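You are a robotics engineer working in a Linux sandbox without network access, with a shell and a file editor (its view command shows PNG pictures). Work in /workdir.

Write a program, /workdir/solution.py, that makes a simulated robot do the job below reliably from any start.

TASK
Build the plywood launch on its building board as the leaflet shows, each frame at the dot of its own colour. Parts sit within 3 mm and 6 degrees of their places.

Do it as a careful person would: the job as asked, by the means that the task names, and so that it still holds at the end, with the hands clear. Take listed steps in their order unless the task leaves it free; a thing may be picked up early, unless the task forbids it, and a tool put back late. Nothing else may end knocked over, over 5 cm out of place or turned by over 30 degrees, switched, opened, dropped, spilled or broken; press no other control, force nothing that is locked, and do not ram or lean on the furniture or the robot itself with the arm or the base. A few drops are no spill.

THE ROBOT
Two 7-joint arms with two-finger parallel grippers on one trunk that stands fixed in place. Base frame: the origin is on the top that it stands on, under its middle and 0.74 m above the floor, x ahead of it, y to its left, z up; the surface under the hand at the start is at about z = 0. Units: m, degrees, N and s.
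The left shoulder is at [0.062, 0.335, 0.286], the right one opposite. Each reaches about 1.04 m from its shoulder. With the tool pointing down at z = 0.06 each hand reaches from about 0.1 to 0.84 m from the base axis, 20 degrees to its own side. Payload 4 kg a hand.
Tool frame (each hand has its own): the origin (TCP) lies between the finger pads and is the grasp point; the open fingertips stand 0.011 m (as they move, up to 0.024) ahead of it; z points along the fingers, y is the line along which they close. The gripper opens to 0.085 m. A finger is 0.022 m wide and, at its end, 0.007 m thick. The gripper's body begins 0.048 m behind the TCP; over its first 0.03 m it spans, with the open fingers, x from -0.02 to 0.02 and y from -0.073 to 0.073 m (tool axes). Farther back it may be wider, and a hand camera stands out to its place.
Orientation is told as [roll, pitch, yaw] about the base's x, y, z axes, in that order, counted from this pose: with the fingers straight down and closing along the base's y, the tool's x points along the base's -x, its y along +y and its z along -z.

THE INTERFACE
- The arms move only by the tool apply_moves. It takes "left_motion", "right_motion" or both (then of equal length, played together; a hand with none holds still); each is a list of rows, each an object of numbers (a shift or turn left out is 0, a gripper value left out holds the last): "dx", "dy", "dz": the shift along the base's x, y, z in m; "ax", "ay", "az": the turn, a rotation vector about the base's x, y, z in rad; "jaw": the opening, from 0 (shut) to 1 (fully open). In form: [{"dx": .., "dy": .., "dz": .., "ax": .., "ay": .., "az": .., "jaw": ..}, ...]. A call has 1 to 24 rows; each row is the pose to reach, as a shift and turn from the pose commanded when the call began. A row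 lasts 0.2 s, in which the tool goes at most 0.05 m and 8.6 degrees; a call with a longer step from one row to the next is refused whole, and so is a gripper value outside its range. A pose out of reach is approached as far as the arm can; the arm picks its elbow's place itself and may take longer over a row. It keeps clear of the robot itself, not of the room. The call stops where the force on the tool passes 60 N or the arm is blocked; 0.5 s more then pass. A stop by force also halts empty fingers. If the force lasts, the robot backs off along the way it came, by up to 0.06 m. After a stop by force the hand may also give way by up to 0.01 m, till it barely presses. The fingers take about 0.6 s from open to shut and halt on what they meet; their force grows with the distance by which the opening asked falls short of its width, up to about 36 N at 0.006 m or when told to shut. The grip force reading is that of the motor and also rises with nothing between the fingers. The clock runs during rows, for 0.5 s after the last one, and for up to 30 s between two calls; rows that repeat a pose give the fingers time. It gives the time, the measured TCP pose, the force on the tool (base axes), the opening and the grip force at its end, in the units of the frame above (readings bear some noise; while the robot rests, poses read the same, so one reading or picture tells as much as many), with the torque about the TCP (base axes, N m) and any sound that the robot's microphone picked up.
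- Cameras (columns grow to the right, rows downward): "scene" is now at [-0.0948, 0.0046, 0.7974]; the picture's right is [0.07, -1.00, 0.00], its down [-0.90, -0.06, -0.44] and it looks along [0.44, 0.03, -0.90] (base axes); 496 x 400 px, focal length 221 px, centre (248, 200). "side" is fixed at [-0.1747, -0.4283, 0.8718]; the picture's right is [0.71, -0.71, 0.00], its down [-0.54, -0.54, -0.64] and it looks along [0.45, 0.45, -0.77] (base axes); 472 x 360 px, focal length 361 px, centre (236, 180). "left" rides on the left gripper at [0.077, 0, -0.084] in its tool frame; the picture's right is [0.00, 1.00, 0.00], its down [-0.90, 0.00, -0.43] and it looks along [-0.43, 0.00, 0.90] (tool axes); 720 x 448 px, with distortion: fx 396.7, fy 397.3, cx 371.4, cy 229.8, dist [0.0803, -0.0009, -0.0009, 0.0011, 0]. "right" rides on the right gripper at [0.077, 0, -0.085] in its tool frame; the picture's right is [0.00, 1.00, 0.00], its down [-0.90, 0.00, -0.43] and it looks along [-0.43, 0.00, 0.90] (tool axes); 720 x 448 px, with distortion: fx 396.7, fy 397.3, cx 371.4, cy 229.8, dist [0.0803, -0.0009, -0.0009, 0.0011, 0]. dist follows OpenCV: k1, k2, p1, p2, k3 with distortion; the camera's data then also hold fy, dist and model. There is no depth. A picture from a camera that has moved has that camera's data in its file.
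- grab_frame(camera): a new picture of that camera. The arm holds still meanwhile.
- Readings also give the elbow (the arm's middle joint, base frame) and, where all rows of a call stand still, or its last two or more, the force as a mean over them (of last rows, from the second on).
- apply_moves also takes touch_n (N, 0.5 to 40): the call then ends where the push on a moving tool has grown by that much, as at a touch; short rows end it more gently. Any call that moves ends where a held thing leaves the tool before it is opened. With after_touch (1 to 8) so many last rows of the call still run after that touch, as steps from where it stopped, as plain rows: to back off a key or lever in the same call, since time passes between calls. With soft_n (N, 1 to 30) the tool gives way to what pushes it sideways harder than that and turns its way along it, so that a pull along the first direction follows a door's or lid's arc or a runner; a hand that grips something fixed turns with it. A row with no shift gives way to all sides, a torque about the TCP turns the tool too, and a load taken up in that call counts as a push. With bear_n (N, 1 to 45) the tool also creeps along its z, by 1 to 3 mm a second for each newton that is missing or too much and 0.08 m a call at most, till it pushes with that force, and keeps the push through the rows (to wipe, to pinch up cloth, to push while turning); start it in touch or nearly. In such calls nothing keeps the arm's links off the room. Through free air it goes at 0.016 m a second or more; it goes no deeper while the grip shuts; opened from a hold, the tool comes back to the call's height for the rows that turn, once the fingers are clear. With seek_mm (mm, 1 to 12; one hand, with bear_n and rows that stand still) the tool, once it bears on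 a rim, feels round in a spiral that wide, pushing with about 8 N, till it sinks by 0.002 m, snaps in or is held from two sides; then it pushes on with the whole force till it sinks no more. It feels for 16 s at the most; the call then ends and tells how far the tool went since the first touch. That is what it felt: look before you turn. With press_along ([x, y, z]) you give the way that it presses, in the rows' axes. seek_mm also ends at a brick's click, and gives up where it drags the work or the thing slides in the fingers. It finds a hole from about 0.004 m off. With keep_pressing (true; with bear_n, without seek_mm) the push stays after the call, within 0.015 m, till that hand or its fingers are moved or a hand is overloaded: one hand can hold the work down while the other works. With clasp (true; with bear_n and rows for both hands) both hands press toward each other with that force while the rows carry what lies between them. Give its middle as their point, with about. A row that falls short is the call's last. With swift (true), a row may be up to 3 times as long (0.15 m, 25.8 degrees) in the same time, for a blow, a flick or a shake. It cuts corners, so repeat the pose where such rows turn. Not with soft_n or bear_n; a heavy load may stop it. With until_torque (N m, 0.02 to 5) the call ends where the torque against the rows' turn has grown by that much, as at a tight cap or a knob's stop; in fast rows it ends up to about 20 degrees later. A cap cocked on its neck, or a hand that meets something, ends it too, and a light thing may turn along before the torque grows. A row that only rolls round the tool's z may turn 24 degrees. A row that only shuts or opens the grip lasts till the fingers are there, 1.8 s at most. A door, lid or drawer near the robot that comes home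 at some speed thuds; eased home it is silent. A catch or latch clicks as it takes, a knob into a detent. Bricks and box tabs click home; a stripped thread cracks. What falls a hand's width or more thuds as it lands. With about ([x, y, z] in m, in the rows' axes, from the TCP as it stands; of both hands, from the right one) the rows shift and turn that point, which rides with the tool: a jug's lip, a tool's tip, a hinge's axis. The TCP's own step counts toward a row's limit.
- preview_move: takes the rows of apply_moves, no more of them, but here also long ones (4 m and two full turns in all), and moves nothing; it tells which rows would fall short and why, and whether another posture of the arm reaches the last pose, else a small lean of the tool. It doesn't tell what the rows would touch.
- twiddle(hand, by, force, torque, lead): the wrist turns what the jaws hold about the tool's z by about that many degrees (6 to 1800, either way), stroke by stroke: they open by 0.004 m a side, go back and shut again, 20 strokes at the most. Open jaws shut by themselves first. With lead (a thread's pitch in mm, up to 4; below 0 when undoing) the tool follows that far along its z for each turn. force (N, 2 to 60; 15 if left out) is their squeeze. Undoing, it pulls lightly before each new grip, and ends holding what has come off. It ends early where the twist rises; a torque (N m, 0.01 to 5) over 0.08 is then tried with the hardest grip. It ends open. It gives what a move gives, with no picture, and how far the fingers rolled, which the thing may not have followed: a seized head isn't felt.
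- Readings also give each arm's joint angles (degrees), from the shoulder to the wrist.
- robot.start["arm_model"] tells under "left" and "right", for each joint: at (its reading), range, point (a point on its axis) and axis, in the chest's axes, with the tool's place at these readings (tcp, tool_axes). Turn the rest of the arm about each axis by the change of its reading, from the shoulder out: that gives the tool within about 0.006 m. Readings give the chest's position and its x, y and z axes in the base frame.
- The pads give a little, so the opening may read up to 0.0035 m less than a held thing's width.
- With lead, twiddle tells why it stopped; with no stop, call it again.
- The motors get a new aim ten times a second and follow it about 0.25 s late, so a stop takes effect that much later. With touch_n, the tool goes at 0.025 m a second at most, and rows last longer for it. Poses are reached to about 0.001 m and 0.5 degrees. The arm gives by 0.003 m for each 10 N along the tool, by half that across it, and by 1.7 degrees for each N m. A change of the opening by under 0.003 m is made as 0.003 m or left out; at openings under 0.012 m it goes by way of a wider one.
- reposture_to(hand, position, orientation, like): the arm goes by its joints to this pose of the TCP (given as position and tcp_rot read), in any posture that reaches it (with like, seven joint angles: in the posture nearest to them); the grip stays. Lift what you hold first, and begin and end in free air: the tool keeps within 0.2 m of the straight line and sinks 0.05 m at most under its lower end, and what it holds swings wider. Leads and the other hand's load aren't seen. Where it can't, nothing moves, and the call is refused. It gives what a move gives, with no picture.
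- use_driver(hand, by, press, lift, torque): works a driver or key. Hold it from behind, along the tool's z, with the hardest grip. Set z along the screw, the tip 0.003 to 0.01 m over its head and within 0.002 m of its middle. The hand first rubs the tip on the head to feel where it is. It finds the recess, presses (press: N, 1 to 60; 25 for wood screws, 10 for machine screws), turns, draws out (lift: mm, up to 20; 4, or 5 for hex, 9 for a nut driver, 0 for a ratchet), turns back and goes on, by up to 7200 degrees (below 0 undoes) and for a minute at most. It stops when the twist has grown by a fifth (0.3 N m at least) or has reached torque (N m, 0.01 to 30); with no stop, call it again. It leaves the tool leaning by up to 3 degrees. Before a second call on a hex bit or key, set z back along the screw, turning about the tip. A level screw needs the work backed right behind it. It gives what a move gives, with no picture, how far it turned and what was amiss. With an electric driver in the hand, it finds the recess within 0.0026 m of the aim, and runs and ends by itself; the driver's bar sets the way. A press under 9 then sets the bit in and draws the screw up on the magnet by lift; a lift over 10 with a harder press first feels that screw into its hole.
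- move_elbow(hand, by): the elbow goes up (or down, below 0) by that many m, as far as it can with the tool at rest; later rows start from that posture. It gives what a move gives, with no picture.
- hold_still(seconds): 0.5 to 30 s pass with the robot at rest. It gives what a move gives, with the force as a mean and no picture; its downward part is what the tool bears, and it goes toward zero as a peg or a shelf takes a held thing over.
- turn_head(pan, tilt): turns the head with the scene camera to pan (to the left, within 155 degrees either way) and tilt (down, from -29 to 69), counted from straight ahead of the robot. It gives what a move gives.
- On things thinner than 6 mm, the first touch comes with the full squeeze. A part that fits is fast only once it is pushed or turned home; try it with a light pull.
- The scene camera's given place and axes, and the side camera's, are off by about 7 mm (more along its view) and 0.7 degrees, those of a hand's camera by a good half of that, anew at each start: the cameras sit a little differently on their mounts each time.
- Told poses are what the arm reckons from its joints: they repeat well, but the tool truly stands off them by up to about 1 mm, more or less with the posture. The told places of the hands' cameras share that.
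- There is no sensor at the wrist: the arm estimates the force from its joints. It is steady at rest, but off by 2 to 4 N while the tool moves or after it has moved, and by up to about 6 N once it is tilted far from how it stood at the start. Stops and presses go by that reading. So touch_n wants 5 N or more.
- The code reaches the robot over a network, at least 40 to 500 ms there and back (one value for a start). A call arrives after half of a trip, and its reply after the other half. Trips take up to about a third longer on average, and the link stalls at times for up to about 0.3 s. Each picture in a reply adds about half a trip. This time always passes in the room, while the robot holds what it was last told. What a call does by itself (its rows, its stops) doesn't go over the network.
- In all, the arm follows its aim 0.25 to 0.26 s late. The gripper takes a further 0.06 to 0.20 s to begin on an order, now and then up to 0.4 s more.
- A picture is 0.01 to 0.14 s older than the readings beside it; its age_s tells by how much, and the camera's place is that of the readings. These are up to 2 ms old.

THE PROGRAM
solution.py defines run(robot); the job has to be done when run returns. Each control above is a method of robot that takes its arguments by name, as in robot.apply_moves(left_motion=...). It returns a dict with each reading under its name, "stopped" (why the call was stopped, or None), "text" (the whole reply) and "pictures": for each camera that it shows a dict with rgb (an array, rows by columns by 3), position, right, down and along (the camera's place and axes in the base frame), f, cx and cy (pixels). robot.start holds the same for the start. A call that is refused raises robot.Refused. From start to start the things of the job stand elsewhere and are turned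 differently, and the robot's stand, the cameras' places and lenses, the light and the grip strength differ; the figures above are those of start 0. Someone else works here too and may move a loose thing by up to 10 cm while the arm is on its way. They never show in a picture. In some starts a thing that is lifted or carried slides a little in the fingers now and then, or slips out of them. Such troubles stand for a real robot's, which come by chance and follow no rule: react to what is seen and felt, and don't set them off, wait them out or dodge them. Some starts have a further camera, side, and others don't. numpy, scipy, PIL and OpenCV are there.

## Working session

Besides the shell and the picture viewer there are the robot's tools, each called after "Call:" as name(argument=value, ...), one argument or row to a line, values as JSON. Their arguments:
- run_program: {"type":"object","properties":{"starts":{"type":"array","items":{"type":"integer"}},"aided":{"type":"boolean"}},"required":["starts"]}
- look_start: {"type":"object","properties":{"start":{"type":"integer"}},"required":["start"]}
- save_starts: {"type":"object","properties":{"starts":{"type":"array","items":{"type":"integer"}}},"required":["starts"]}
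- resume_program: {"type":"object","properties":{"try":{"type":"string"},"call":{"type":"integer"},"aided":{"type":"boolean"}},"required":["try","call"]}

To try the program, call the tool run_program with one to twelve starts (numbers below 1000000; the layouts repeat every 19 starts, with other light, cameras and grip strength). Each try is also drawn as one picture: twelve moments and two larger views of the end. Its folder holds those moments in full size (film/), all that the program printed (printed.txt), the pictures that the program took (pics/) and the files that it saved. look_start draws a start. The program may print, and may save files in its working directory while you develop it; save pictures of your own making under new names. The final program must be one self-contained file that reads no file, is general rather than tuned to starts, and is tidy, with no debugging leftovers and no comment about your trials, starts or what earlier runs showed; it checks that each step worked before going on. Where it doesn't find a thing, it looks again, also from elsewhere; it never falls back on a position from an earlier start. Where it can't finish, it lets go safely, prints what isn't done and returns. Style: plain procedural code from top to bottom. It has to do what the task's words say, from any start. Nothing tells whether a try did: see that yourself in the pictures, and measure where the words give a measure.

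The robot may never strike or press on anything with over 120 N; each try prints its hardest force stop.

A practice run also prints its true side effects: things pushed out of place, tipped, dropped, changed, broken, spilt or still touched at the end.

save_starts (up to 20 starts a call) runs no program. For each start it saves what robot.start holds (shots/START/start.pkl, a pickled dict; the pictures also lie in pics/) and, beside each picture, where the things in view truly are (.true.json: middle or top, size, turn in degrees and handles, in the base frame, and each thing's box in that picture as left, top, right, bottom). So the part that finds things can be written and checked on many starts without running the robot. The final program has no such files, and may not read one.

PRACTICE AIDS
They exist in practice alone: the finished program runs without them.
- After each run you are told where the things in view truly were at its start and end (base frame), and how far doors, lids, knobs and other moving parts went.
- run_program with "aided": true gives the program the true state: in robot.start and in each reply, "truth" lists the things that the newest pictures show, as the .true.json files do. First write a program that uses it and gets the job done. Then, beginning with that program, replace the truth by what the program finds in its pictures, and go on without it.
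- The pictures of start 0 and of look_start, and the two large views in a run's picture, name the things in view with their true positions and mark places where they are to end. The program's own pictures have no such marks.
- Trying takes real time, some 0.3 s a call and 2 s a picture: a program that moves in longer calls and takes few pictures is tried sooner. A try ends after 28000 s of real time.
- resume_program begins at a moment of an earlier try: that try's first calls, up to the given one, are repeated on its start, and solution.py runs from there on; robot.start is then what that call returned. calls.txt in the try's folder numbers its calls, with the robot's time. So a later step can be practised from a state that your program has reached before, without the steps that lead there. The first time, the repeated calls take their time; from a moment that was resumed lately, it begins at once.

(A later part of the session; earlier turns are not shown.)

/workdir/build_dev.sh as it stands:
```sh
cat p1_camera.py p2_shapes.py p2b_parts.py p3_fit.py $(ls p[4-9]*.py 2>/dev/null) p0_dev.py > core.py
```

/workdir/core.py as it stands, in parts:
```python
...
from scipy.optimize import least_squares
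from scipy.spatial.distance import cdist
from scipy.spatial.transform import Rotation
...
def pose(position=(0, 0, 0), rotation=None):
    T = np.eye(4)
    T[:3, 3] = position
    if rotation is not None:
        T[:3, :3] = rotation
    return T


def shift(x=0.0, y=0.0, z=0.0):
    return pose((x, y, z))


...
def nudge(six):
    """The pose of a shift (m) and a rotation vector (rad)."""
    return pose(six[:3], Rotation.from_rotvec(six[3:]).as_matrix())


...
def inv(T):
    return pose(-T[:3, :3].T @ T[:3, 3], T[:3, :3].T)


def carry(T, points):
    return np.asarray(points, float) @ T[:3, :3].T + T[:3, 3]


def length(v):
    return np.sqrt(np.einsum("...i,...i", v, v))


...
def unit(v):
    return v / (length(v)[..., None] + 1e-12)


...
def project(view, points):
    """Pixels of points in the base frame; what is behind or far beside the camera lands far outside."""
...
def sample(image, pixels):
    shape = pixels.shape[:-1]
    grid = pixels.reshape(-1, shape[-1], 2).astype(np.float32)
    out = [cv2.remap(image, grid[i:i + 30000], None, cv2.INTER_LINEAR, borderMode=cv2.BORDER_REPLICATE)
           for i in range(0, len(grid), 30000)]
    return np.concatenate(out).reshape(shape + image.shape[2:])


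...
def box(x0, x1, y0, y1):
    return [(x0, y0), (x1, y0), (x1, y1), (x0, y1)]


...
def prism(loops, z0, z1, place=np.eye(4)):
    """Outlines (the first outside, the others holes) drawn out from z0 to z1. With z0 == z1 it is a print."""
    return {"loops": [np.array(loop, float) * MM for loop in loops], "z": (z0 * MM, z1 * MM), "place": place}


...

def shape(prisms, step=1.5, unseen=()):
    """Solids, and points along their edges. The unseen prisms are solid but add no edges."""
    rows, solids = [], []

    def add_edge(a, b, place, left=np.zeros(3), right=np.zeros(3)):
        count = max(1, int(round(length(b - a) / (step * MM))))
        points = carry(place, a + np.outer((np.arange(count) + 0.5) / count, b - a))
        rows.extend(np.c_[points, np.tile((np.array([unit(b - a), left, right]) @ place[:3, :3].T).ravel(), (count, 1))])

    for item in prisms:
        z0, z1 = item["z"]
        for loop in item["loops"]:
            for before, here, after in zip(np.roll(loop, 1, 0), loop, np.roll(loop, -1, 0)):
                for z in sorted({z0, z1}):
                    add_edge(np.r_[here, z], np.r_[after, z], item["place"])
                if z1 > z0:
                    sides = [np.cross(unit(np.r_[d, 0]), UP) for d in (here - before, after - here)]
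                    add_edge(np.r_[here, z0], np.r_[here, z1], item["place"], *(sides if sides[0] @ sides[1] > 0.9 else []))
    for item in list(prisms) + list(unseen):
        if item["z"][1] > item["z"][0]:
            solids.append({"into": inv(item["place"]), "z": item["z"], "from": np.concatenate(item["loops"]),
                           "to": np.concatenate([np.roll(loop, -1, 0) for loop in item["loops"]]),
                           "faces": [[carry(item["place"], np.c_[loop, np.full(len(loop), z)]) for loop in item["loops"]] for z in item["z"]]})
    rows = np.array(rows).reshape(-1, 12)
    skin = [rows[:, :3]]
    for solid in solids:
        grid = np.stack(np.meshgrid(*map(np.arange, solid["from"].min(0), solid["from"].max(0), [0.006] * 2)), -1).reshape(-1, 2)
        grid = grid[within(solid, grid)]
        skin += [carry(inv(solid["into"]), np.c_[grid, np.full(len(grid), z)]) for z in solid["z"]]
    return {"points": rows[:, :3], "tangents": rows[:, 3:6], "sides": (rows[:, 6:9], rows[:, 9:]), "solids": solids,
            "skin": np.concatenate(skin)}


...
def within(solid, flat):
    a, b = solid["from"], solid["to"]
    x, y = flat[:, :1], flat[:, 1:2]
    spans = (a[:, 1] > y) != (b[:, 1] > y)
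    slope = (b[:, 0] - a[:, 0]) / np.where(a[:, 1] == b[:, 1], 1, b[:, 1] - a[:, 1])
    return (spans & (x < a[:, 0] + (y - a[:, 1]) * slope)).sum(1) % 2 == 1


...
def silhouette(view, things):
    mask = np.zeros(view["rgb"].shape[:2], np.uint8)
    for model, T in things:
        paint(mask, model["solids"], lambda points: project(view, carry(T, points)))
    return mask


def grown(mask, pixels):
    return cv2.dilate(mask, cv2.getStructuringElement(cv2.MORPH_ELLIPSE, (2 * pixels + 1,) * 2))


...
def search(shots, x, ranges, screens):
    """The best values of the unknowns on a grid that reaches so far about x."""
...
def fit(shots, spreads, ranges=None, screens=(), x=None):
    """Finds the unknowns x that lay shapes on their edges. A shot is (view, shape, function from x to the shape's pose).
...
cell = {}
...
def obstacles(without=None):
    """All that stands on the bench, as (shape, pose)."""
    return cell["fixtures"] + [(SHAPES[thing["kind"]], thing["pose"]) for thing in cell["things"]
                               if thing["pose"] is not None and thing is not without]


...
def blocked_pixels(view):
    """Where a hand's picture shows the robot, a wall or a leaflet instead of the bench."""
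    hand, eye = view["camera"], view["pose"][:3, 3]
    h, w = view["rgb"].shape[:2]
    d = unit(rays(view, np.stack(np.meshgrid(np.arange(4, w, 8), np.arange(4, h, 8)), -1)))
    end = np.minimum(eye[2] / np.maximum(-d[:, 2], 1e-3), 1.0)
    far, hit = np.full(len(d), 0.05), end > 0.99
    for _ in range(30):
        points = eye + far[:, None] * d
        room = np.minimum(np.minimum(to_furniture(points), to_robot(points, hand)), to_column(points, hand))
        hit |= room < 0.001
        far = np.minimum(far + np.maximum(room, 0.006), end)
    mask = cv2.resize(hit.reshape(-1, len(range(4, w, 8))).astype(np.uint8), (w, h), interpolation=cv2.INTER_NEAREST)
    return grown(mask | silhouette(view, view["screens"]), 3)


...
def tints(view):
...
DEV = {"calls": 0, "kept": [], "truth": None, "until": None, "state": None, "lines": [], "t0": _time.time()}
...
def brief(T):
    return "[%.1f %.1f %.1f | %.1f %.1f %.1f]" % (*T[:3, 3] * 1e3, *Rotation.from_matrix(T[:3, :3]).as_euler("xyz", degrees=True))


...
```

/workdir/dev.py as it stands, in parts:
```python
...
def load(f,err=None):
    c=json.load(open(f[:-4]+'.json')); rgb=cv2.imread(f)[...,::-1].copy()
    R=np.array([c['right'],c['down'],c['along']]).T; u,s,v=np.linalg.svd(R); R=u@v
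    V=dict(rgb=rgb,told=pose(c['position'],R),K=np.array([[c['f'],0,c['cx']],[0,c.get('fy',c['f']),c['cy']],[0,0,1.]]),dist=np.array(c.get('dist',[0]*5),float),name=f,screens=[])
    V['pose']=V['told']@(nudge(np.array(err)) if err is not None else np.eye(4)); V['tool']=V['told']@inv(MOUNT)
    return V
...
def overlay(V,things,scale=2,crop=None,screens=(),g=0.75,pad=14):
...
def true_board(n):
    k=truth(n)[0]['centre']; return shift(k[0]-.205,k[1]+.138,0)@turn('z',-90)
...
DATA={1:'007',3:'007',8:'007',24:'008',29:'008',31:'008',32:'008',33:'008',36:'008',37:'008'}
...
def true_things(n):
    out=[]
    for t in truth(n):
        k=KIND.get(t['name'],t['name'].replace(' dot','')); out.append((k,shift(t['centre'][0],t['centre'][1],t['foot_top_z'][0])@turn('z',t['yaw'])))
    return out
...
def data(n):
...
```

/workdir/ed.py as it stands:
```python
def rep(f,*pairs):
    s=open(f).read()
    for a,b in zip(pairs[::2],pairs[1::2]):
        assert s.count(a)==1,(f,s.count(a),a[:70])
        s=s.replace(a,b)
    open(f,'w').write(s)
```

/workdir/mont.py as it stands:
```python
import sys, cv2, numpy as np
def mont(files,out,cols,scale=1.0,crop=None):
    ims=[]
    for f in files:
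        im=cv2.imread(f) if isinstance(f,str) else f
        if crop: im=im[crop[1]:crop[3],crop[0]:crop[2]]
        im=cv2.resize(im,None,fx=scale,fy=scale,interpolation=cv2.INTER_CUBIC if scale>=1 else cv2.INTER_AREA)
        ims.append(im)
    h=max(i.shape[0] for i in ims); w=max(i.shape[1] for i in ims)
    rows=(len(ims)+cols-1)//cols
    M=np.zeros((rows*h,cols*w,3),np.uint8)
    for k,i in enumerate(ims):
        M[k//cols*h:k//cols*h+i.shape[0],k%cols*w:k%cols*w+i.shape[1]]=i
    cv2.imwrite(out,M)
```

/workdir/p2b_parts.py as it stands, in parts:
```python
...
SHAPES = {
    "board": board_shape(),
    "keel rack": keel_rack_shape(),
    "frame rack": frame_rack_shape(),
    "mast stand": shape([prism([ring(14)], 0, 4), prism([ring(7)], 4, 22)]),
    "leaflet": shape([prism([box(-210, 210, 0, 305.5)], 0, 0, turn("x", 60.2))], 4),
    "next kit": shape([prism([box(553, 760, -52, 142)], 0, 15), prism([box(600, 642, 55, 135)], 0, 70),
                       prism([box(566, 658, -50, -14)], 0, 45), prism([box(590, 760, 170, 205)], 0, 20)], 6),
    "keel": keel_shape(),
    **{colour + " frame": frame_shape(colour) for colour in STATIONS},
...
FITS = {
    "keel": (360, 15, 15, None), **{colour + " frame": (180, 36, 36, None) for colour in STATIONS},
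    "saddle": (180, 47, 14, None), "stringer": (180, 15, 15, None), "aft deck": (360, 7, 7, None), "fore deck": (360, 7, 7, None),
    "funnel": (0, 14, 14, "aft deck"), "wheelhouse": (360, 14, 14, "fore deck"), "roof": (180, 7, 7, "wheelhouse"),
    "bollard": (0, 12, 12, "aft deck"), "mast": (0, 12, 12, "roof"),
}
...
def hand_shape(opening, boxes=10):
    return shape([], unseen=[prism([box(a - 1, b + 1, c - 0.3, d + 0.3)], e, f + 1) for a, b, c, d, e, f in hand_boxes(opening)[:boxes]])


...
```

View /workdir/view/a.png

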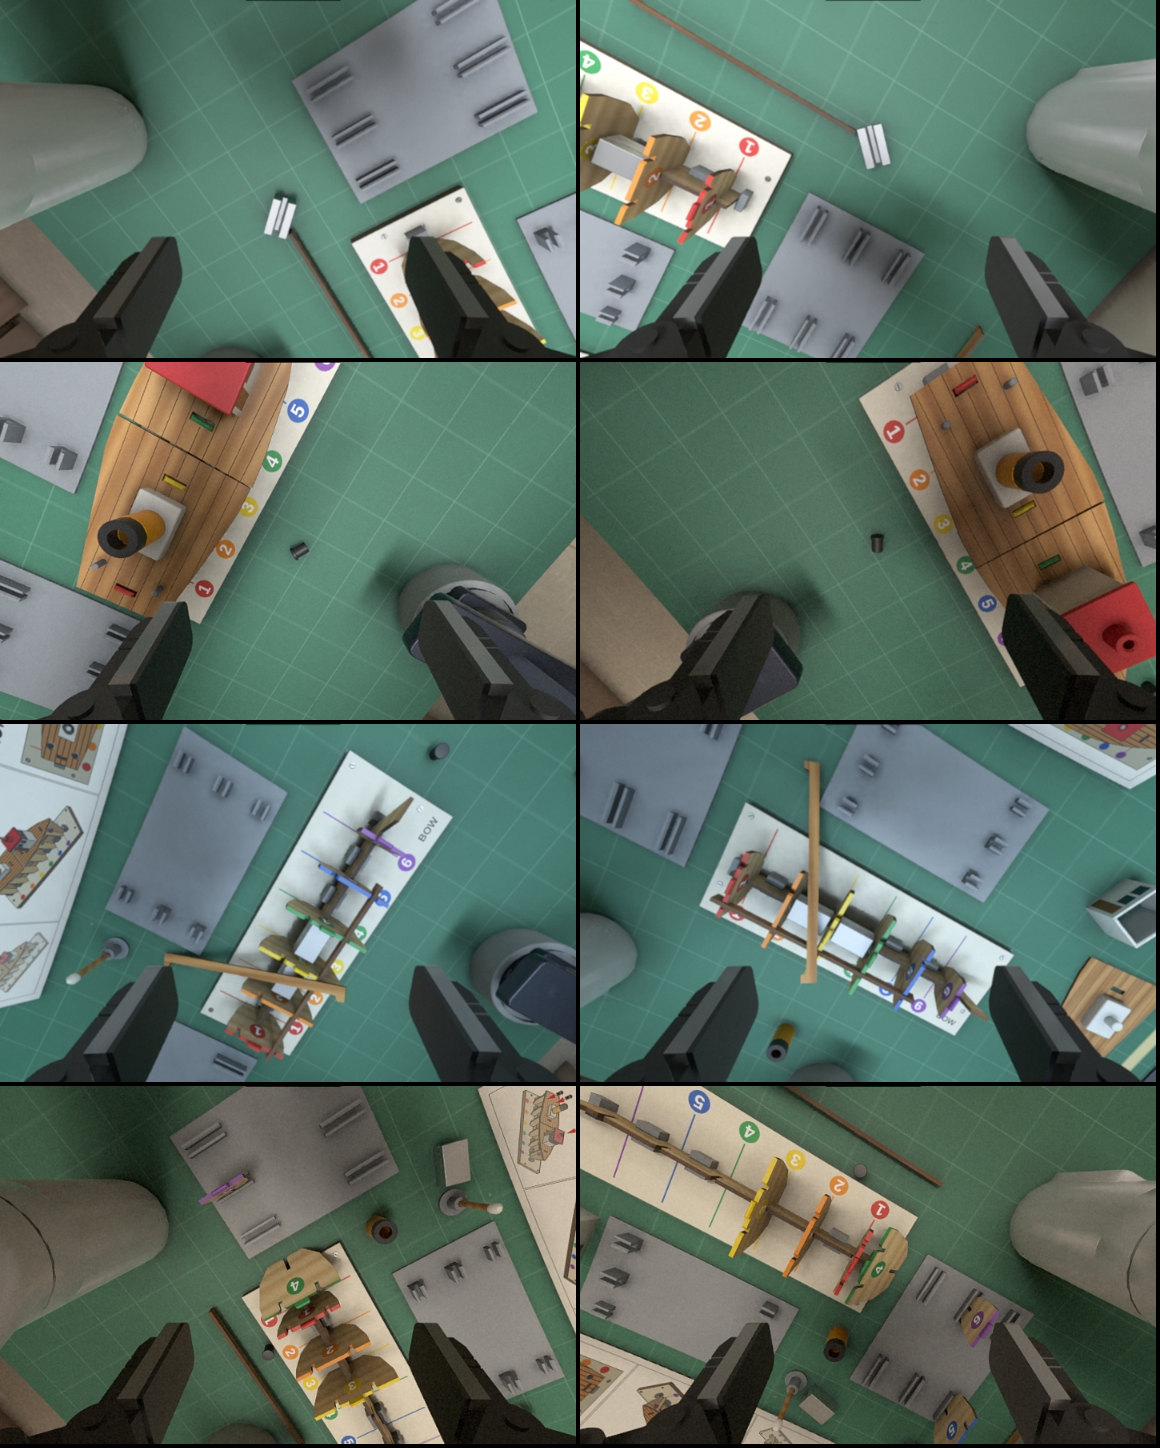

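```bash
cd /workdir && cat > t10.py <<'E'
from dev import *
import collections
D=collections.defaultdict(list)
er=lambda m,k=1: cv2.erode(m,np.ones((2*k+1,2*k+1),np.uint8))
def first(m): return {**m,'solids':m['solids'][:1]}
for n in DATA:
    log=data(n); B=cell['board']; th=[(k,B@inv(true_board(n%19))@T) for k,T in true_things(n)]
    fx=[('board',B),('keel rack',B@shift(.135,.16)),('frame rack',B@shift(-.1475,.06)),('next kit',B)]
    acc=collections.defaultdict(list)
    for V in log:
        t=tints(V); S=[silhouette(V,[(SHAPES[k],T)]) for k,T in th+fx]; al=th+fx; N=np.sum([grown(s,2) for s in S[:len(th)]],0)
        free=V['blocked']==0
        acc['mat'].append(t[free&(grown(np.any(S,0).astype(np.uint8),4)==0)&(t[...,0]<-.2)][::7])
        for i,(k,T) in enumerate(al):
            if k=='next kit': continue
            m=er(S[i] if i<len(th) else silhouette(V,[(first(SHAPES[k]),T)]),1 if i<len(th) else 3)>0
            acc['frame' if k.endswith('frame') else 'rack' if 'rack' in k else k].append(t[m&free&(N<=(i<len(th)))])
    for k,v in acc.items():
        v=np.concatenate(v)
        if len(v)>30: D[k].append(np.percentile(v,[10,50,90],axis=0))
for k,v in D.items():
    v=np.array(v); med=v[:,1]
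    print('%-11s'%k,'median',med.mean(0).round(2),'+-',med.std(0).round(2),'lo',(v[:,0]-med).mean(0).round(2),'hi',(v[:,2]-med).mean(0).round(2))
E
python3 t10.py
```

```text
mat         median [-0.46 -0.19  0.  ] +- [0. 0. 0.] lo [-0.06 -0.03 -0.25] hi [0.05 0.02 0.15]
keel        median [ 0.17 -0.3  -0.08] +- [0.01 0.01 0.08] lo [-0.04 -0.06 -0.41] hi [0.05 0.09 0.2 ]
frame       median [ 0.16 -0.36 -0.19] +- [0.01 0.01 0.07] lo [-0.26 -0.24 -0.38] hi [0.07 0.34 0.39]
saddle      median [-0.   -0.01  0.23] +- [0.01 0.01 0.15] lo [-0.35 -0.15 -0.83] hi [0.03 0.03 0.43]
stringer    median [ 0.26 -0.24 -0.43] +- [0.01 0.01 0.1 ] lo [-0.18 -0.25 -0.32] hi [0.09 0.15 0.35]
aft deck    median [ 0.28 -0.34  0.21] +- [0.03 0.03 0.01] lo [-0.22 -0.08 -0.23] hi [0.06 0.25 0.24]
fore deck   median [ 0.29 -0.41  0.18] +- [0.02 0.02 0.04] lo [-0.29 -0.08 -0.22] hi [0.05 0.4  0.17]
wheelhouse  median [-0.04 -0.11 -0.27] +- [0.02 0.01 0.07] lo [-0.07 -0.07 -0.55] hi [0.05 0.09 0.8 ]
roof        median [ 0.97  0.04 -0.45] +- [0.13 0.01 0.19] lo [-0.14 -0.04 -0.44] hi [0.15 0.02 0.15]
funnel      median [ 0.15 -0.33 -0.64] +- [0.09 0.2  0.09] lo [-0.23 -1.23 -0.77] hi [0.31 0.34 0.44]
board       median [ 0.02 -0.06  0.68] +- [0.03 0.02 0.05] lo [-0.04 -0.03 -0.31] hi [0.03 0.05 0.12]
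rack        median [-0.02  0.03  0.03] +- [0.01 0.   0.03] lo [-0.02 -0.02 -0.38] hi [0.02 0.01 0.4 ]
```

```bash
cd /workdir && python3 - <<'E'
from ed import rep
rep('p2_shapes.py','''def shape(prisms, step=1.5, unseen=()):
    """Solids, and points along their edges. The unseen prisms are solid but add no edges."""''','''def dotted(loop, step):
    """The corners of an outline, with more points between them."""
    return np.concatenate([np.linspace(a, b, int(length(b - a) / step) + 1, endpoint=False) for a, b in zip(loop, np.roll(loop, -1, 0))])


def shape(prisms, step=1.5, unseen=()):
    """Solids, points along their edges and points all over their skin. The unseen prisms are solid but add no edges."""''',
'''    rows, solids = [], []
''','''    rows, solids, skin = [], [], []
''',
'''            solids.append({"into": inv(item["place"]), "z": item["z"], "from": np.concatenate(item["loops"]),
                           "to": np.concatenate([np.roll(loop, -1, 0) for loop in item["loops"]]),
                           "faces": [[carry(item["place"], np.c_[loop, np.full(len(loop), z)]) for loop in item["loops"]] for z in item["z"]]})
    rows = np.array(rows).reshape(-1, 12)
    skin = [rows[:, :3]]
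    for solid in solids:
        grid = np.stack(np.meshgrid(*map(np.arange, solid["from"].min(0), solid["from"].max(0), [0.006] * 2)), -1).reshape(-1, 2)
        grid = grid[within(solid, grid)]
        skin += [carry(inv(solid["into"]), np.c_[grid, np.full(len(grid), z)]) for z in solid["z"]]
''','''            (z0, z1), corners = item["z"], np.concatenate(item["loops"])
            solids.append({"into": inv(item["place"]), "z": item["z"], "from": corners,
                           "to": np.concatenate([np.roll(loop, -1, 0) for loop in item["loops"]]),
                           "faces": [[lifted(item, dotted(loop, 0.04), z) for loop in item["loops"]] for z in (z0, z1)]})
            grid = np.stack(np.meshgrid(*map(np.arange, corners.min(0), corners.max(0), [0.006] * 2)), -1).reshape(-1, 2)
            skin += [lifted(item, grid[within(solids[-1], grid)], z) for z in (z0, z1)]
            skin += [lifted(item, dotted(loop, 0.004), z) for loop in item["loops"] for z in np.linspace(z0, z1, int((z1 - z0) / 0.005) + 2)]
    rows = np.array(rows).reshape(-1, 12)
''',
'''            "skin": np.concatenate(skin)}''','''            "skin": np.concatenate([rows[:, :3]] + skin)}''',
'''def dotted(loop, step):''','''def lifted(item, flat, z):
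    """Points of a prism's outline plane at the level z, in the shape's frame."""
    return carry(item["place"], np.c_[flat, np.full(len(flat), z)])


def dotted(loop, step):''')
rep('p2b_parts.py','''prism([box(566, 658, -50, -14)], 0, 45), prism([box(590, 760, 170, 205)], 0, 20)], 6),''','''prism([box(566, 658, -50, -14)], 0, 45), prism([box(590, 760, 170, 205)], 0, 20)]
                      + [prism([box(532, 548, y, y + 85)], 0, 0.2) for y in range(-360, 490, 85)], 6),''')
rep('p5_see.py','''    far, hit = np.full(len(d), 0.05), end > 0.99
''','''    ground = carry(inv(cell["board"]), eye + end[:, None] * d)
    far, hit = np.full(len(d), 0.05), (end > 0.99) | (ground[:, 0] < -0.42) | (abs(ground[:, 1] - 0.065) > 0.42)
''','"""Where a hand\'s picture shows the robot, a wall or a leaflet instead of the bench."""','"""Where a hand\'s picture shows the robot, a leaflet or the room instead of the mat and what is on it."""')
rep('p1_camera.py','from scipy.spatial.distance import cdist','from scipy.spatial import ConvexHull\nfrom scipy.spatial.distance import cdist')
E
cat > p6b_fallen.py <<'E'


# ---------------------------------------------------------------- finding a part that may lie any way round

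# Mean and spread of redness, blueness and lightness.
PAINTS = {
    "mat": ((-0.48, -0.19, -0.1), (0.1, 0.06, 0.35)), "cream": ((0.02, -0.06, 0.6), (0.05, 0.05, 0.2)),
    "grey": ((-0.02, 0.03, 0), (0.035, 0.035, 0.25)), "planks": ((0.3, -0.41, 0.15), (0.06, 0.06, 0.25)),
    "wood": ((0.22, -0.35, -0.05), (0.09, 0.12, 0.45)), "light": ((-0.04, -0.06, 0.05), (0.09, 0.08, 0.5)),
    "black": ((-0.08, -0.04, -0.9), (0.16, 0.11, 0.5)), "red": ((0.95, 0.03, -0.4), (0.25, 0.1, 0.5)),
    "orange": ((0.45, -1.1, -0.2), (0.2, 0.4, 0.5)),
}
SURFACES = {"board": "cream", "keel rack": "grey", "frame rack": "grey", "aft deck": "planks", "fore deck": "planks"}
PART_PAINTS = {"saddle": ["light"], "aft deck": ["wood", "light"], "fore deck": ["wood", "light"], "wheelhouse": ["light", "black"],
               "roof": ["red"], "funnel": ["orange", "black"], "bollard": ["black"], "mast": ["wood", "light"]}


def likeness(view, paint_name):
    """For each pixel, the logarithm of how likely the paint is to look so."""
    mean, spread = np.array(PAINTS[paint_name], np.float32)
    return np.maximum(-0.5 * length((tints(view) - mean) / spread) ** 2 - np.log(spread).sum(), 0.5)


def evidence(view, kind, others):
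    """For each pixel, whether it shows the part (1) or the surface that would else be there (-1); 0 where it can't tell."""
    own = functools.reduce(np.maximum, [likeness(view, name) for name in PART_PAINTS.get(kind, ["wood"])])
    chart = np.clip((own - likeness(view, "mat")) / 3, -1, 1)
    for model, T in sorted(others, key=lambda thing: thing[1][2, 3] > 0.06 and thing[1][2, 3] or thing[1][2, 3] + 0.001):
        paints = [name for known, name in SURFACES.items() if SHAPES[known] is model]
        chart[grown(silhouette(view, [(model, T)]), 2) > 0] = 0
        if paints:
            top, rest = [silhouette(view, [({"solids": solids}, T)]) for solids in (model["solids"][:1], model["solids"][1:])]
            bare = grown(rest | (1 - top), 2) == 0
            chart[bare] = np.clip((own - likeness(view, paints[0]))[bare] / 3, -1, 1)
    chart[view["blocked"] > 0] = 0
    chart[[0, 1, 2, -1]] = chart[:, [0, -1]] = 0
    return chart.astype(np.float32)


def inner_points(model, count, random):
    """Points spread through the solids of a shape."""
    points = []
    for solid in model["solids"]:
        low, high = np.r_[solid["from"].min(0), solid["z"][0]], np.r_[solid["from"].max(0), solid["z"][1]]
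        inside = random.uniform(low, high, (int(1e6 * np.sort(high - low)[1:].prod()) + 100, 3))
        points.append(carry(inv(solid["into"]), inside[within(solid, inside[:, :2])]))
    return random.permutation(np.concatenate(points))[:count]


def coverage(views, charts, points, R, p):
    """For rows of rotations and positions, the evidence that a body of these points covers in the views."""
    sides = points.std(0).prod() / points.std(0)
    places, total = points @ R.transpose(0, 2, 1) + p[:, None], 0
    for view, chart in zip(views, charts):
        sight = np.einsum("nij,ni->nj", R, unit(view["pose"][:3, 3] - p))
        total = total + length(sight * unit(sides)) * sample(chart, project(view, places)).mean(1)
    return total / len(views)


def likely_poses(kind, views, charts, middle, reach):
    """(Merit, pose, whether it lies on a face) of the distinct poses that cover the evidence best, by a random search."""
    random, model = np.random.default_rng(len(views)), SHAPES[kind]
    points = inner_points(model, 100, random)
    centre = (model["points"].min(0) + model["points"].max(0)) / 2
    points, corners = points - centre, model["points"][ConvexHull(model["points"]).vertices] - centre
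    radius = length(corners).max()
    axes = [np.arange(m - r, m + r, 0.005) for m, r in zip(middle, reach)] + [np.arange(0.003, 0.15, 0.007)]
    cells = np.stack(np.meshgrid(*axes), -1).reshape(-1, len(axes[2]), 3)
    blurred = [cv2.GaussianBlur(chart, (0, 0), 2.5) for chart in charts]
    merit = np.maximum(sum(sample(chart, project(view, cells)) for view, chart in zip(views, blurred)), 1e-3).astype(float).ravel() ** 5
    count = 16000
    faces, ways = ConvexHull(corners).equations, unit(random.normal(size=(count, 3)))
    flat = np.arange(count) % 2 == 0
    ups = -faces[np.argmax(ways @ faces[:, :3].T / -faces[:, 3], 1), :3]
    ups = unit(ups + random.normal(size=(count, 3)) * (~flat * random.uniform(0, 0.6, count))[:, None])
    ahead = unit(np.cross(ups, random.normal(size=(count, 3))))
    R = np.stack([ahead, np.cross(ups, ahead), ups], 1)
    p = cells.reshape(-1, 3)[random.choice(len(merit), count, p=merit / merit.sum())] - np.einsum("nij,nj->ni", R, random.choice(points, count))

    def score(R, p, charts, count):
        p[:, 2] = np.maximum(p[:, 2], -(R[:, 2] @ corners.T).min(1))
        return coverage(views, charts, points[:count], R, p)

    for size, keep, step, maps in ((40, 1600, 0.006, blurred), (60, 600, 0.004, blurred), (100, 300, 0.002, charts)):
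        merit = score(R, p, maps, size)
        best = np.concatenate([family[np.argsort(-merit[family])[:keep // 2]] for family in (np.flatnonzero(flat), np.flatnonzero(~flat))])
        R, p, flat, merit = R[best], p[best], flat[best], merit[best]
        for _ in range(24000 // keep):
            moves = random.normal(size=(keep, 6)) * step * random.uniform(0, 1, (keep, 6)) ** 2 * 2
            moves[flat, 3:5] = 0
            about = Rotation.from_rotvec(moves[:, 3:] / radius).as_matrix()
            spin = Rotation.from_rotvec(~flat[:, None] * random.normal(size=(keep, 3)) * step * 30 * (points.std(0) / points.std(0).max()) ** 4)
            R1, p1 = about @ R @ spin.as_matrix(), p + moves[:, :3]
            tried = score(R1, p1, maps, size)
            better = tried > merit
            R[better], p[better], merit[better] = R1[better], p1[better], tried[better]
    period, poses, marks = FITS[kind][0], [], []
    for k in np.argsort(-merit):
        x, z = R[k, :, 0], R[k, :, 2]
        mark = np.r_[p[k] / 0.01, 3 * z, 3 * x * (period == 360), 2 * np.outer(x, x).ravel() * (period == 180), 2 * flat[k]]
        if merit[k] > 0.6 * merit.max() > 0 and all(length(mark - seen) > 1 for seen in marks):
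            marks.append(mark)
            poses.append((merit[k], pose(p[k], R[k]) @ pose(-centre), flat[k]))
    return poses


def refine(kind, T, views, screens, flat, leeway):
    """A part's pose fitted to its edges in all six ways, the share of the edge points that the views show, and their number."""
    model = SHAPES[kind]
    about = T @ pose((model["points"].min(0) + model["points"].max(0)) / 2)
    size = np.ptp(model["points"], axis=0) / 2
    turns = leeway / np.sqrt(size @ size - size ** 2) * [1, 1, FITS[kind][0] > 0]
    if flat:
        about, turns = pose(about[:3, 3]), np.array([0, 0, leeway / length(size)])

    def place(x):
        return about @ nudge(x) @ inv(about) @ T

    ranges = np.r_[[leeway] * 3, turns]
    x, share, count = fit([(view, model, place) for view in views], np.maximum(ranges, 0.002), ranges, screens)
    return place(x), share, count


def find_fallen(kind, views, others, middle, reach):
    """Looks for a part, lying in any way, within reach (x, y) of the middle; gives its pose and how sure that is."""
    charts = [evidence(view, kind, others) for view in views]
    poses = likely_poses(kind, views, charts, middle, reach)
    best = (0, None, 0.0)
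    for merit, T, flat in [item for item in poses if item[2]][:12] + [item for item in poses if not item[2]][:12]:
        T, share, count = refine(kind, T, views, others, flat, 0.003)
        covered = sum(chart[silhouette(view, [(SHAPES[kind], T)]) > 0].sum() for view, chart in zip(views, charts))
        worth = max(covered, 0) * count * (share - 0.3) * (1 + 0.1 * flat)
        DEV.setdefault("tried", []).append((worth, merit, covered, share, count, flat, T))  # DEV
        if worth > best[0]:
            best = (worth, T, share)
    return best[1:]
E
echo 'cat p1_camera.py p2_shapes.py p2b_parts.py p3_fit.py p4_arm.py p5_see.py p6_find.py p6b_fallen.py p7_survey.py p8_pick.py p9_place.py p0_dev.py > core.py' > build_dev.sh; sh build_dev.sh
cat >> dev.py <<'E'
def lost(f):
    k,s,views,tr=pickle.load(open(f,'rb')); cell.update(s); cell['fixtures']=[(SHAPES[a],T) for a,T in s['fixtures']]
    for V in views: V['screens']=[(hand_shape(V['opening']),V['tool'])]
    return cell['things'][k],views,tr
def pshow(V,kind,T,size=250,pad=25,others=()):
    m=SHAPES[kind]; px=project(V,carry(T,m['points'])); h,w=V['rgb'].shape[:2]; c=(px.min(0)+px.max(0))/2; r=min(np.ptp(px,axis=0).max()/2+pad,220)
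    c=np.clip(c,r,[w-r,h-r]); return overlay(V,[(m,T)],size/2/r,(c[0]-r,c[1]-r,c[0]+r,c[1]+r),screens=others)
E
cat > t11.py <<'E'
from dev import *
import sys,time
ims=[]
for f in sorted(sum([glob.glob(a) for a in sys.argv[1:]],[])):
    thing,views,tr=lost(f); kind=thing['kind']; t=time.time(); DEV['tried']=[]; DEV['truth']=tr
    others=obstacles(thing); T,sure=find_fallen(kind,views,others,thing['last'],(.22,.22))
    print(f[5:],kind,'%.1fs'%(time.time()-t),'%.2f'%sure,None if T is None else brief(inv(cell['board'])@T))
    for w,m,c,s,n,fl,P in sorted(DEV['tried'],key=lambda a:-a[0])[:int(os.environ.get('N',0))]: print('    %.0f merit %.2f cov %.0f share %.2f n %d %s'%(w/1e3,m,c,s,n,fl),brief(inv(cell['board'])@P))
    if T is not None:
        row=[pshow(V,kind,T,others=others) for V in views[:3]]
        V=dict(views[0]); V['rgb']=np.dstack([((evidence(views[0],kind,others)+1)*127).astype(np.uint8)]*3); row.append(pshow(V,kind,T)); ims+=row
grid(ims,4)
E
N=5 python3 t11.py 'runs/016*/lost_1.pkl'
```

```text
016_start40/lost_1.pkl fore deck 8.6s 0.90 [444.3 412.6 0.8 | 0.1 0.0 95.3]
    51908 merit 0.94 cov 37769 share 0.90 n 2072 True [444.3 412.6 0.8 | 0.1 0.0 95.3]
    46995 merit 0.88 cov 37772 share 0.90 n 2066 False [444.3 412.6 0.9 | 0.4 0.1 95.3]
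    46955 merit 0.93 cov 37770 share 0.90 n 2066 False [444.3 412.6 0.9 | 0.4 0.1 95.3]
    41492 merit 0.85 cov 37769 share 0.93 n 1581 True [444.3 412.6 4.9 | -179.9 0.0 95.3]
    38317 merit 0.85 cov 37762 share 0.94 n 1581 False [444.3 412.6 5.0 | -179.3 0.2 95.3]
016_start41/lost_1.pkl saddle 3.1s 0.79 [-108.6 -117.1 22.2 | 180.0 -0.0 133.6]
    2024 merit 0.69 cov 4107 share 0.79 n 920 True [-108.6 -117.1 22.2 | 180.0 -0.0 133.6]
    1939 merit 0.69 cov 4101 share 0.80 n 944 False [-108.5 -117.2 22.3 | -179.9 1.1 -46.5]
    1848 merit 0.68 cov 4125 share 0.79 n 920 False [-108.5 -117.2 22.2 | -179.9 0.7 133.6]
    855 merit 0.67 cov 4122 share 0.69 n 485 True [-108.5 -117.2 1.4 | 0.0 -0.0 133.7]
    842 merit 0.66 cov 4135 share 0.69 n 518 False [-108.8 -116.8 1.4 | 0.1 -1.8 133.4]
016_start42/lost_1.pkl bollard 2.5s 0.65 [91.6 -123.2 5.9 | -72.8 73.6 76.0]
    110 merit 0.58 cov 736 share 0.65 n 382 True [91.6 -123.2 5.9 | -72.8 73.6 76.0]
    106 merit 0.58 cov 736 share 0.67 n 390 False [91.7 -123.3 6.4 | -86.5 67.7 62.6]
    104 merit 0.54 cov 737 share 0.66 n 389 False [91.7 -123.3 6.4 | -88.4 26.2 59.8]
    63 merit 0.56 cov 574 share 0.57 n 409 False [90.3 -121.6 11.9 | 154.9 70.9 -52.8]
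    62 merit 0.54 cov 713 share 0.53 n 378 False [78.0 -115.5 6.2 | -111.9 75.6 -140.6]
016_start45/lost_1.pkl stringer 8.0s 0.87 [46.7 40.6 48.3 | 103.9 22.0 120.1]
    3132 merit 0.32 cov 3772 share 0.87 n 1459 False [46.7 40.6 48.3 | 103.9 22.0 120.1]
    3120 merit 0.27 cov 3771 share 0.87 n 1459 False [46.7 40.6 48.4 | 104.0 22.1 120.1]
    3095 merit 0.25 cov 3763 share 0.87 n 1445 False [46.7 40.5 47.9 | -102.7 -21.9 -59.9]
    2705 merit 0.27 cov 3635 share 0.82 n 1419 False [47.2 39.3 47.1 | -101.1 -20.9 -60.1]
    2017 merit 0.32 cov 3173 share 0.78 n 1321 False [64.5 49.1 44.0 | -79.8 21.7 120.0]
016_start47/lost_1.pkl green frame 6.6s 0.81 [-52.1 1.2 1.8 | 0.1 36.6 -0.2]
    4946 merit 0.46 cov 7846 share 0.81 n 1242 False [-52.1 1.2 1.8 | 0.1 36.6 -0.2]
    4946 merit 0.44 cov 7845 share 0.81 n 1242 False [-52.1 1.2 1.8 | 0.1 36.6 -0.2]
    128 merit 0.39 cov 3046 share 0.34 n 1076 True [-67.1 0.5 25.5 | 1.3 89.9 1.2]
    -48 merit 0.39 cov 1721 share 0.24 n 422 True [-73.3 5.5 2.0 | 2.1 -89.9 177.8]
    -242 merit 0.45 cov 4158 share 0.24 n 921 False [2.8 2.0 48.6 | -143.2 -51.9 157.5]
```

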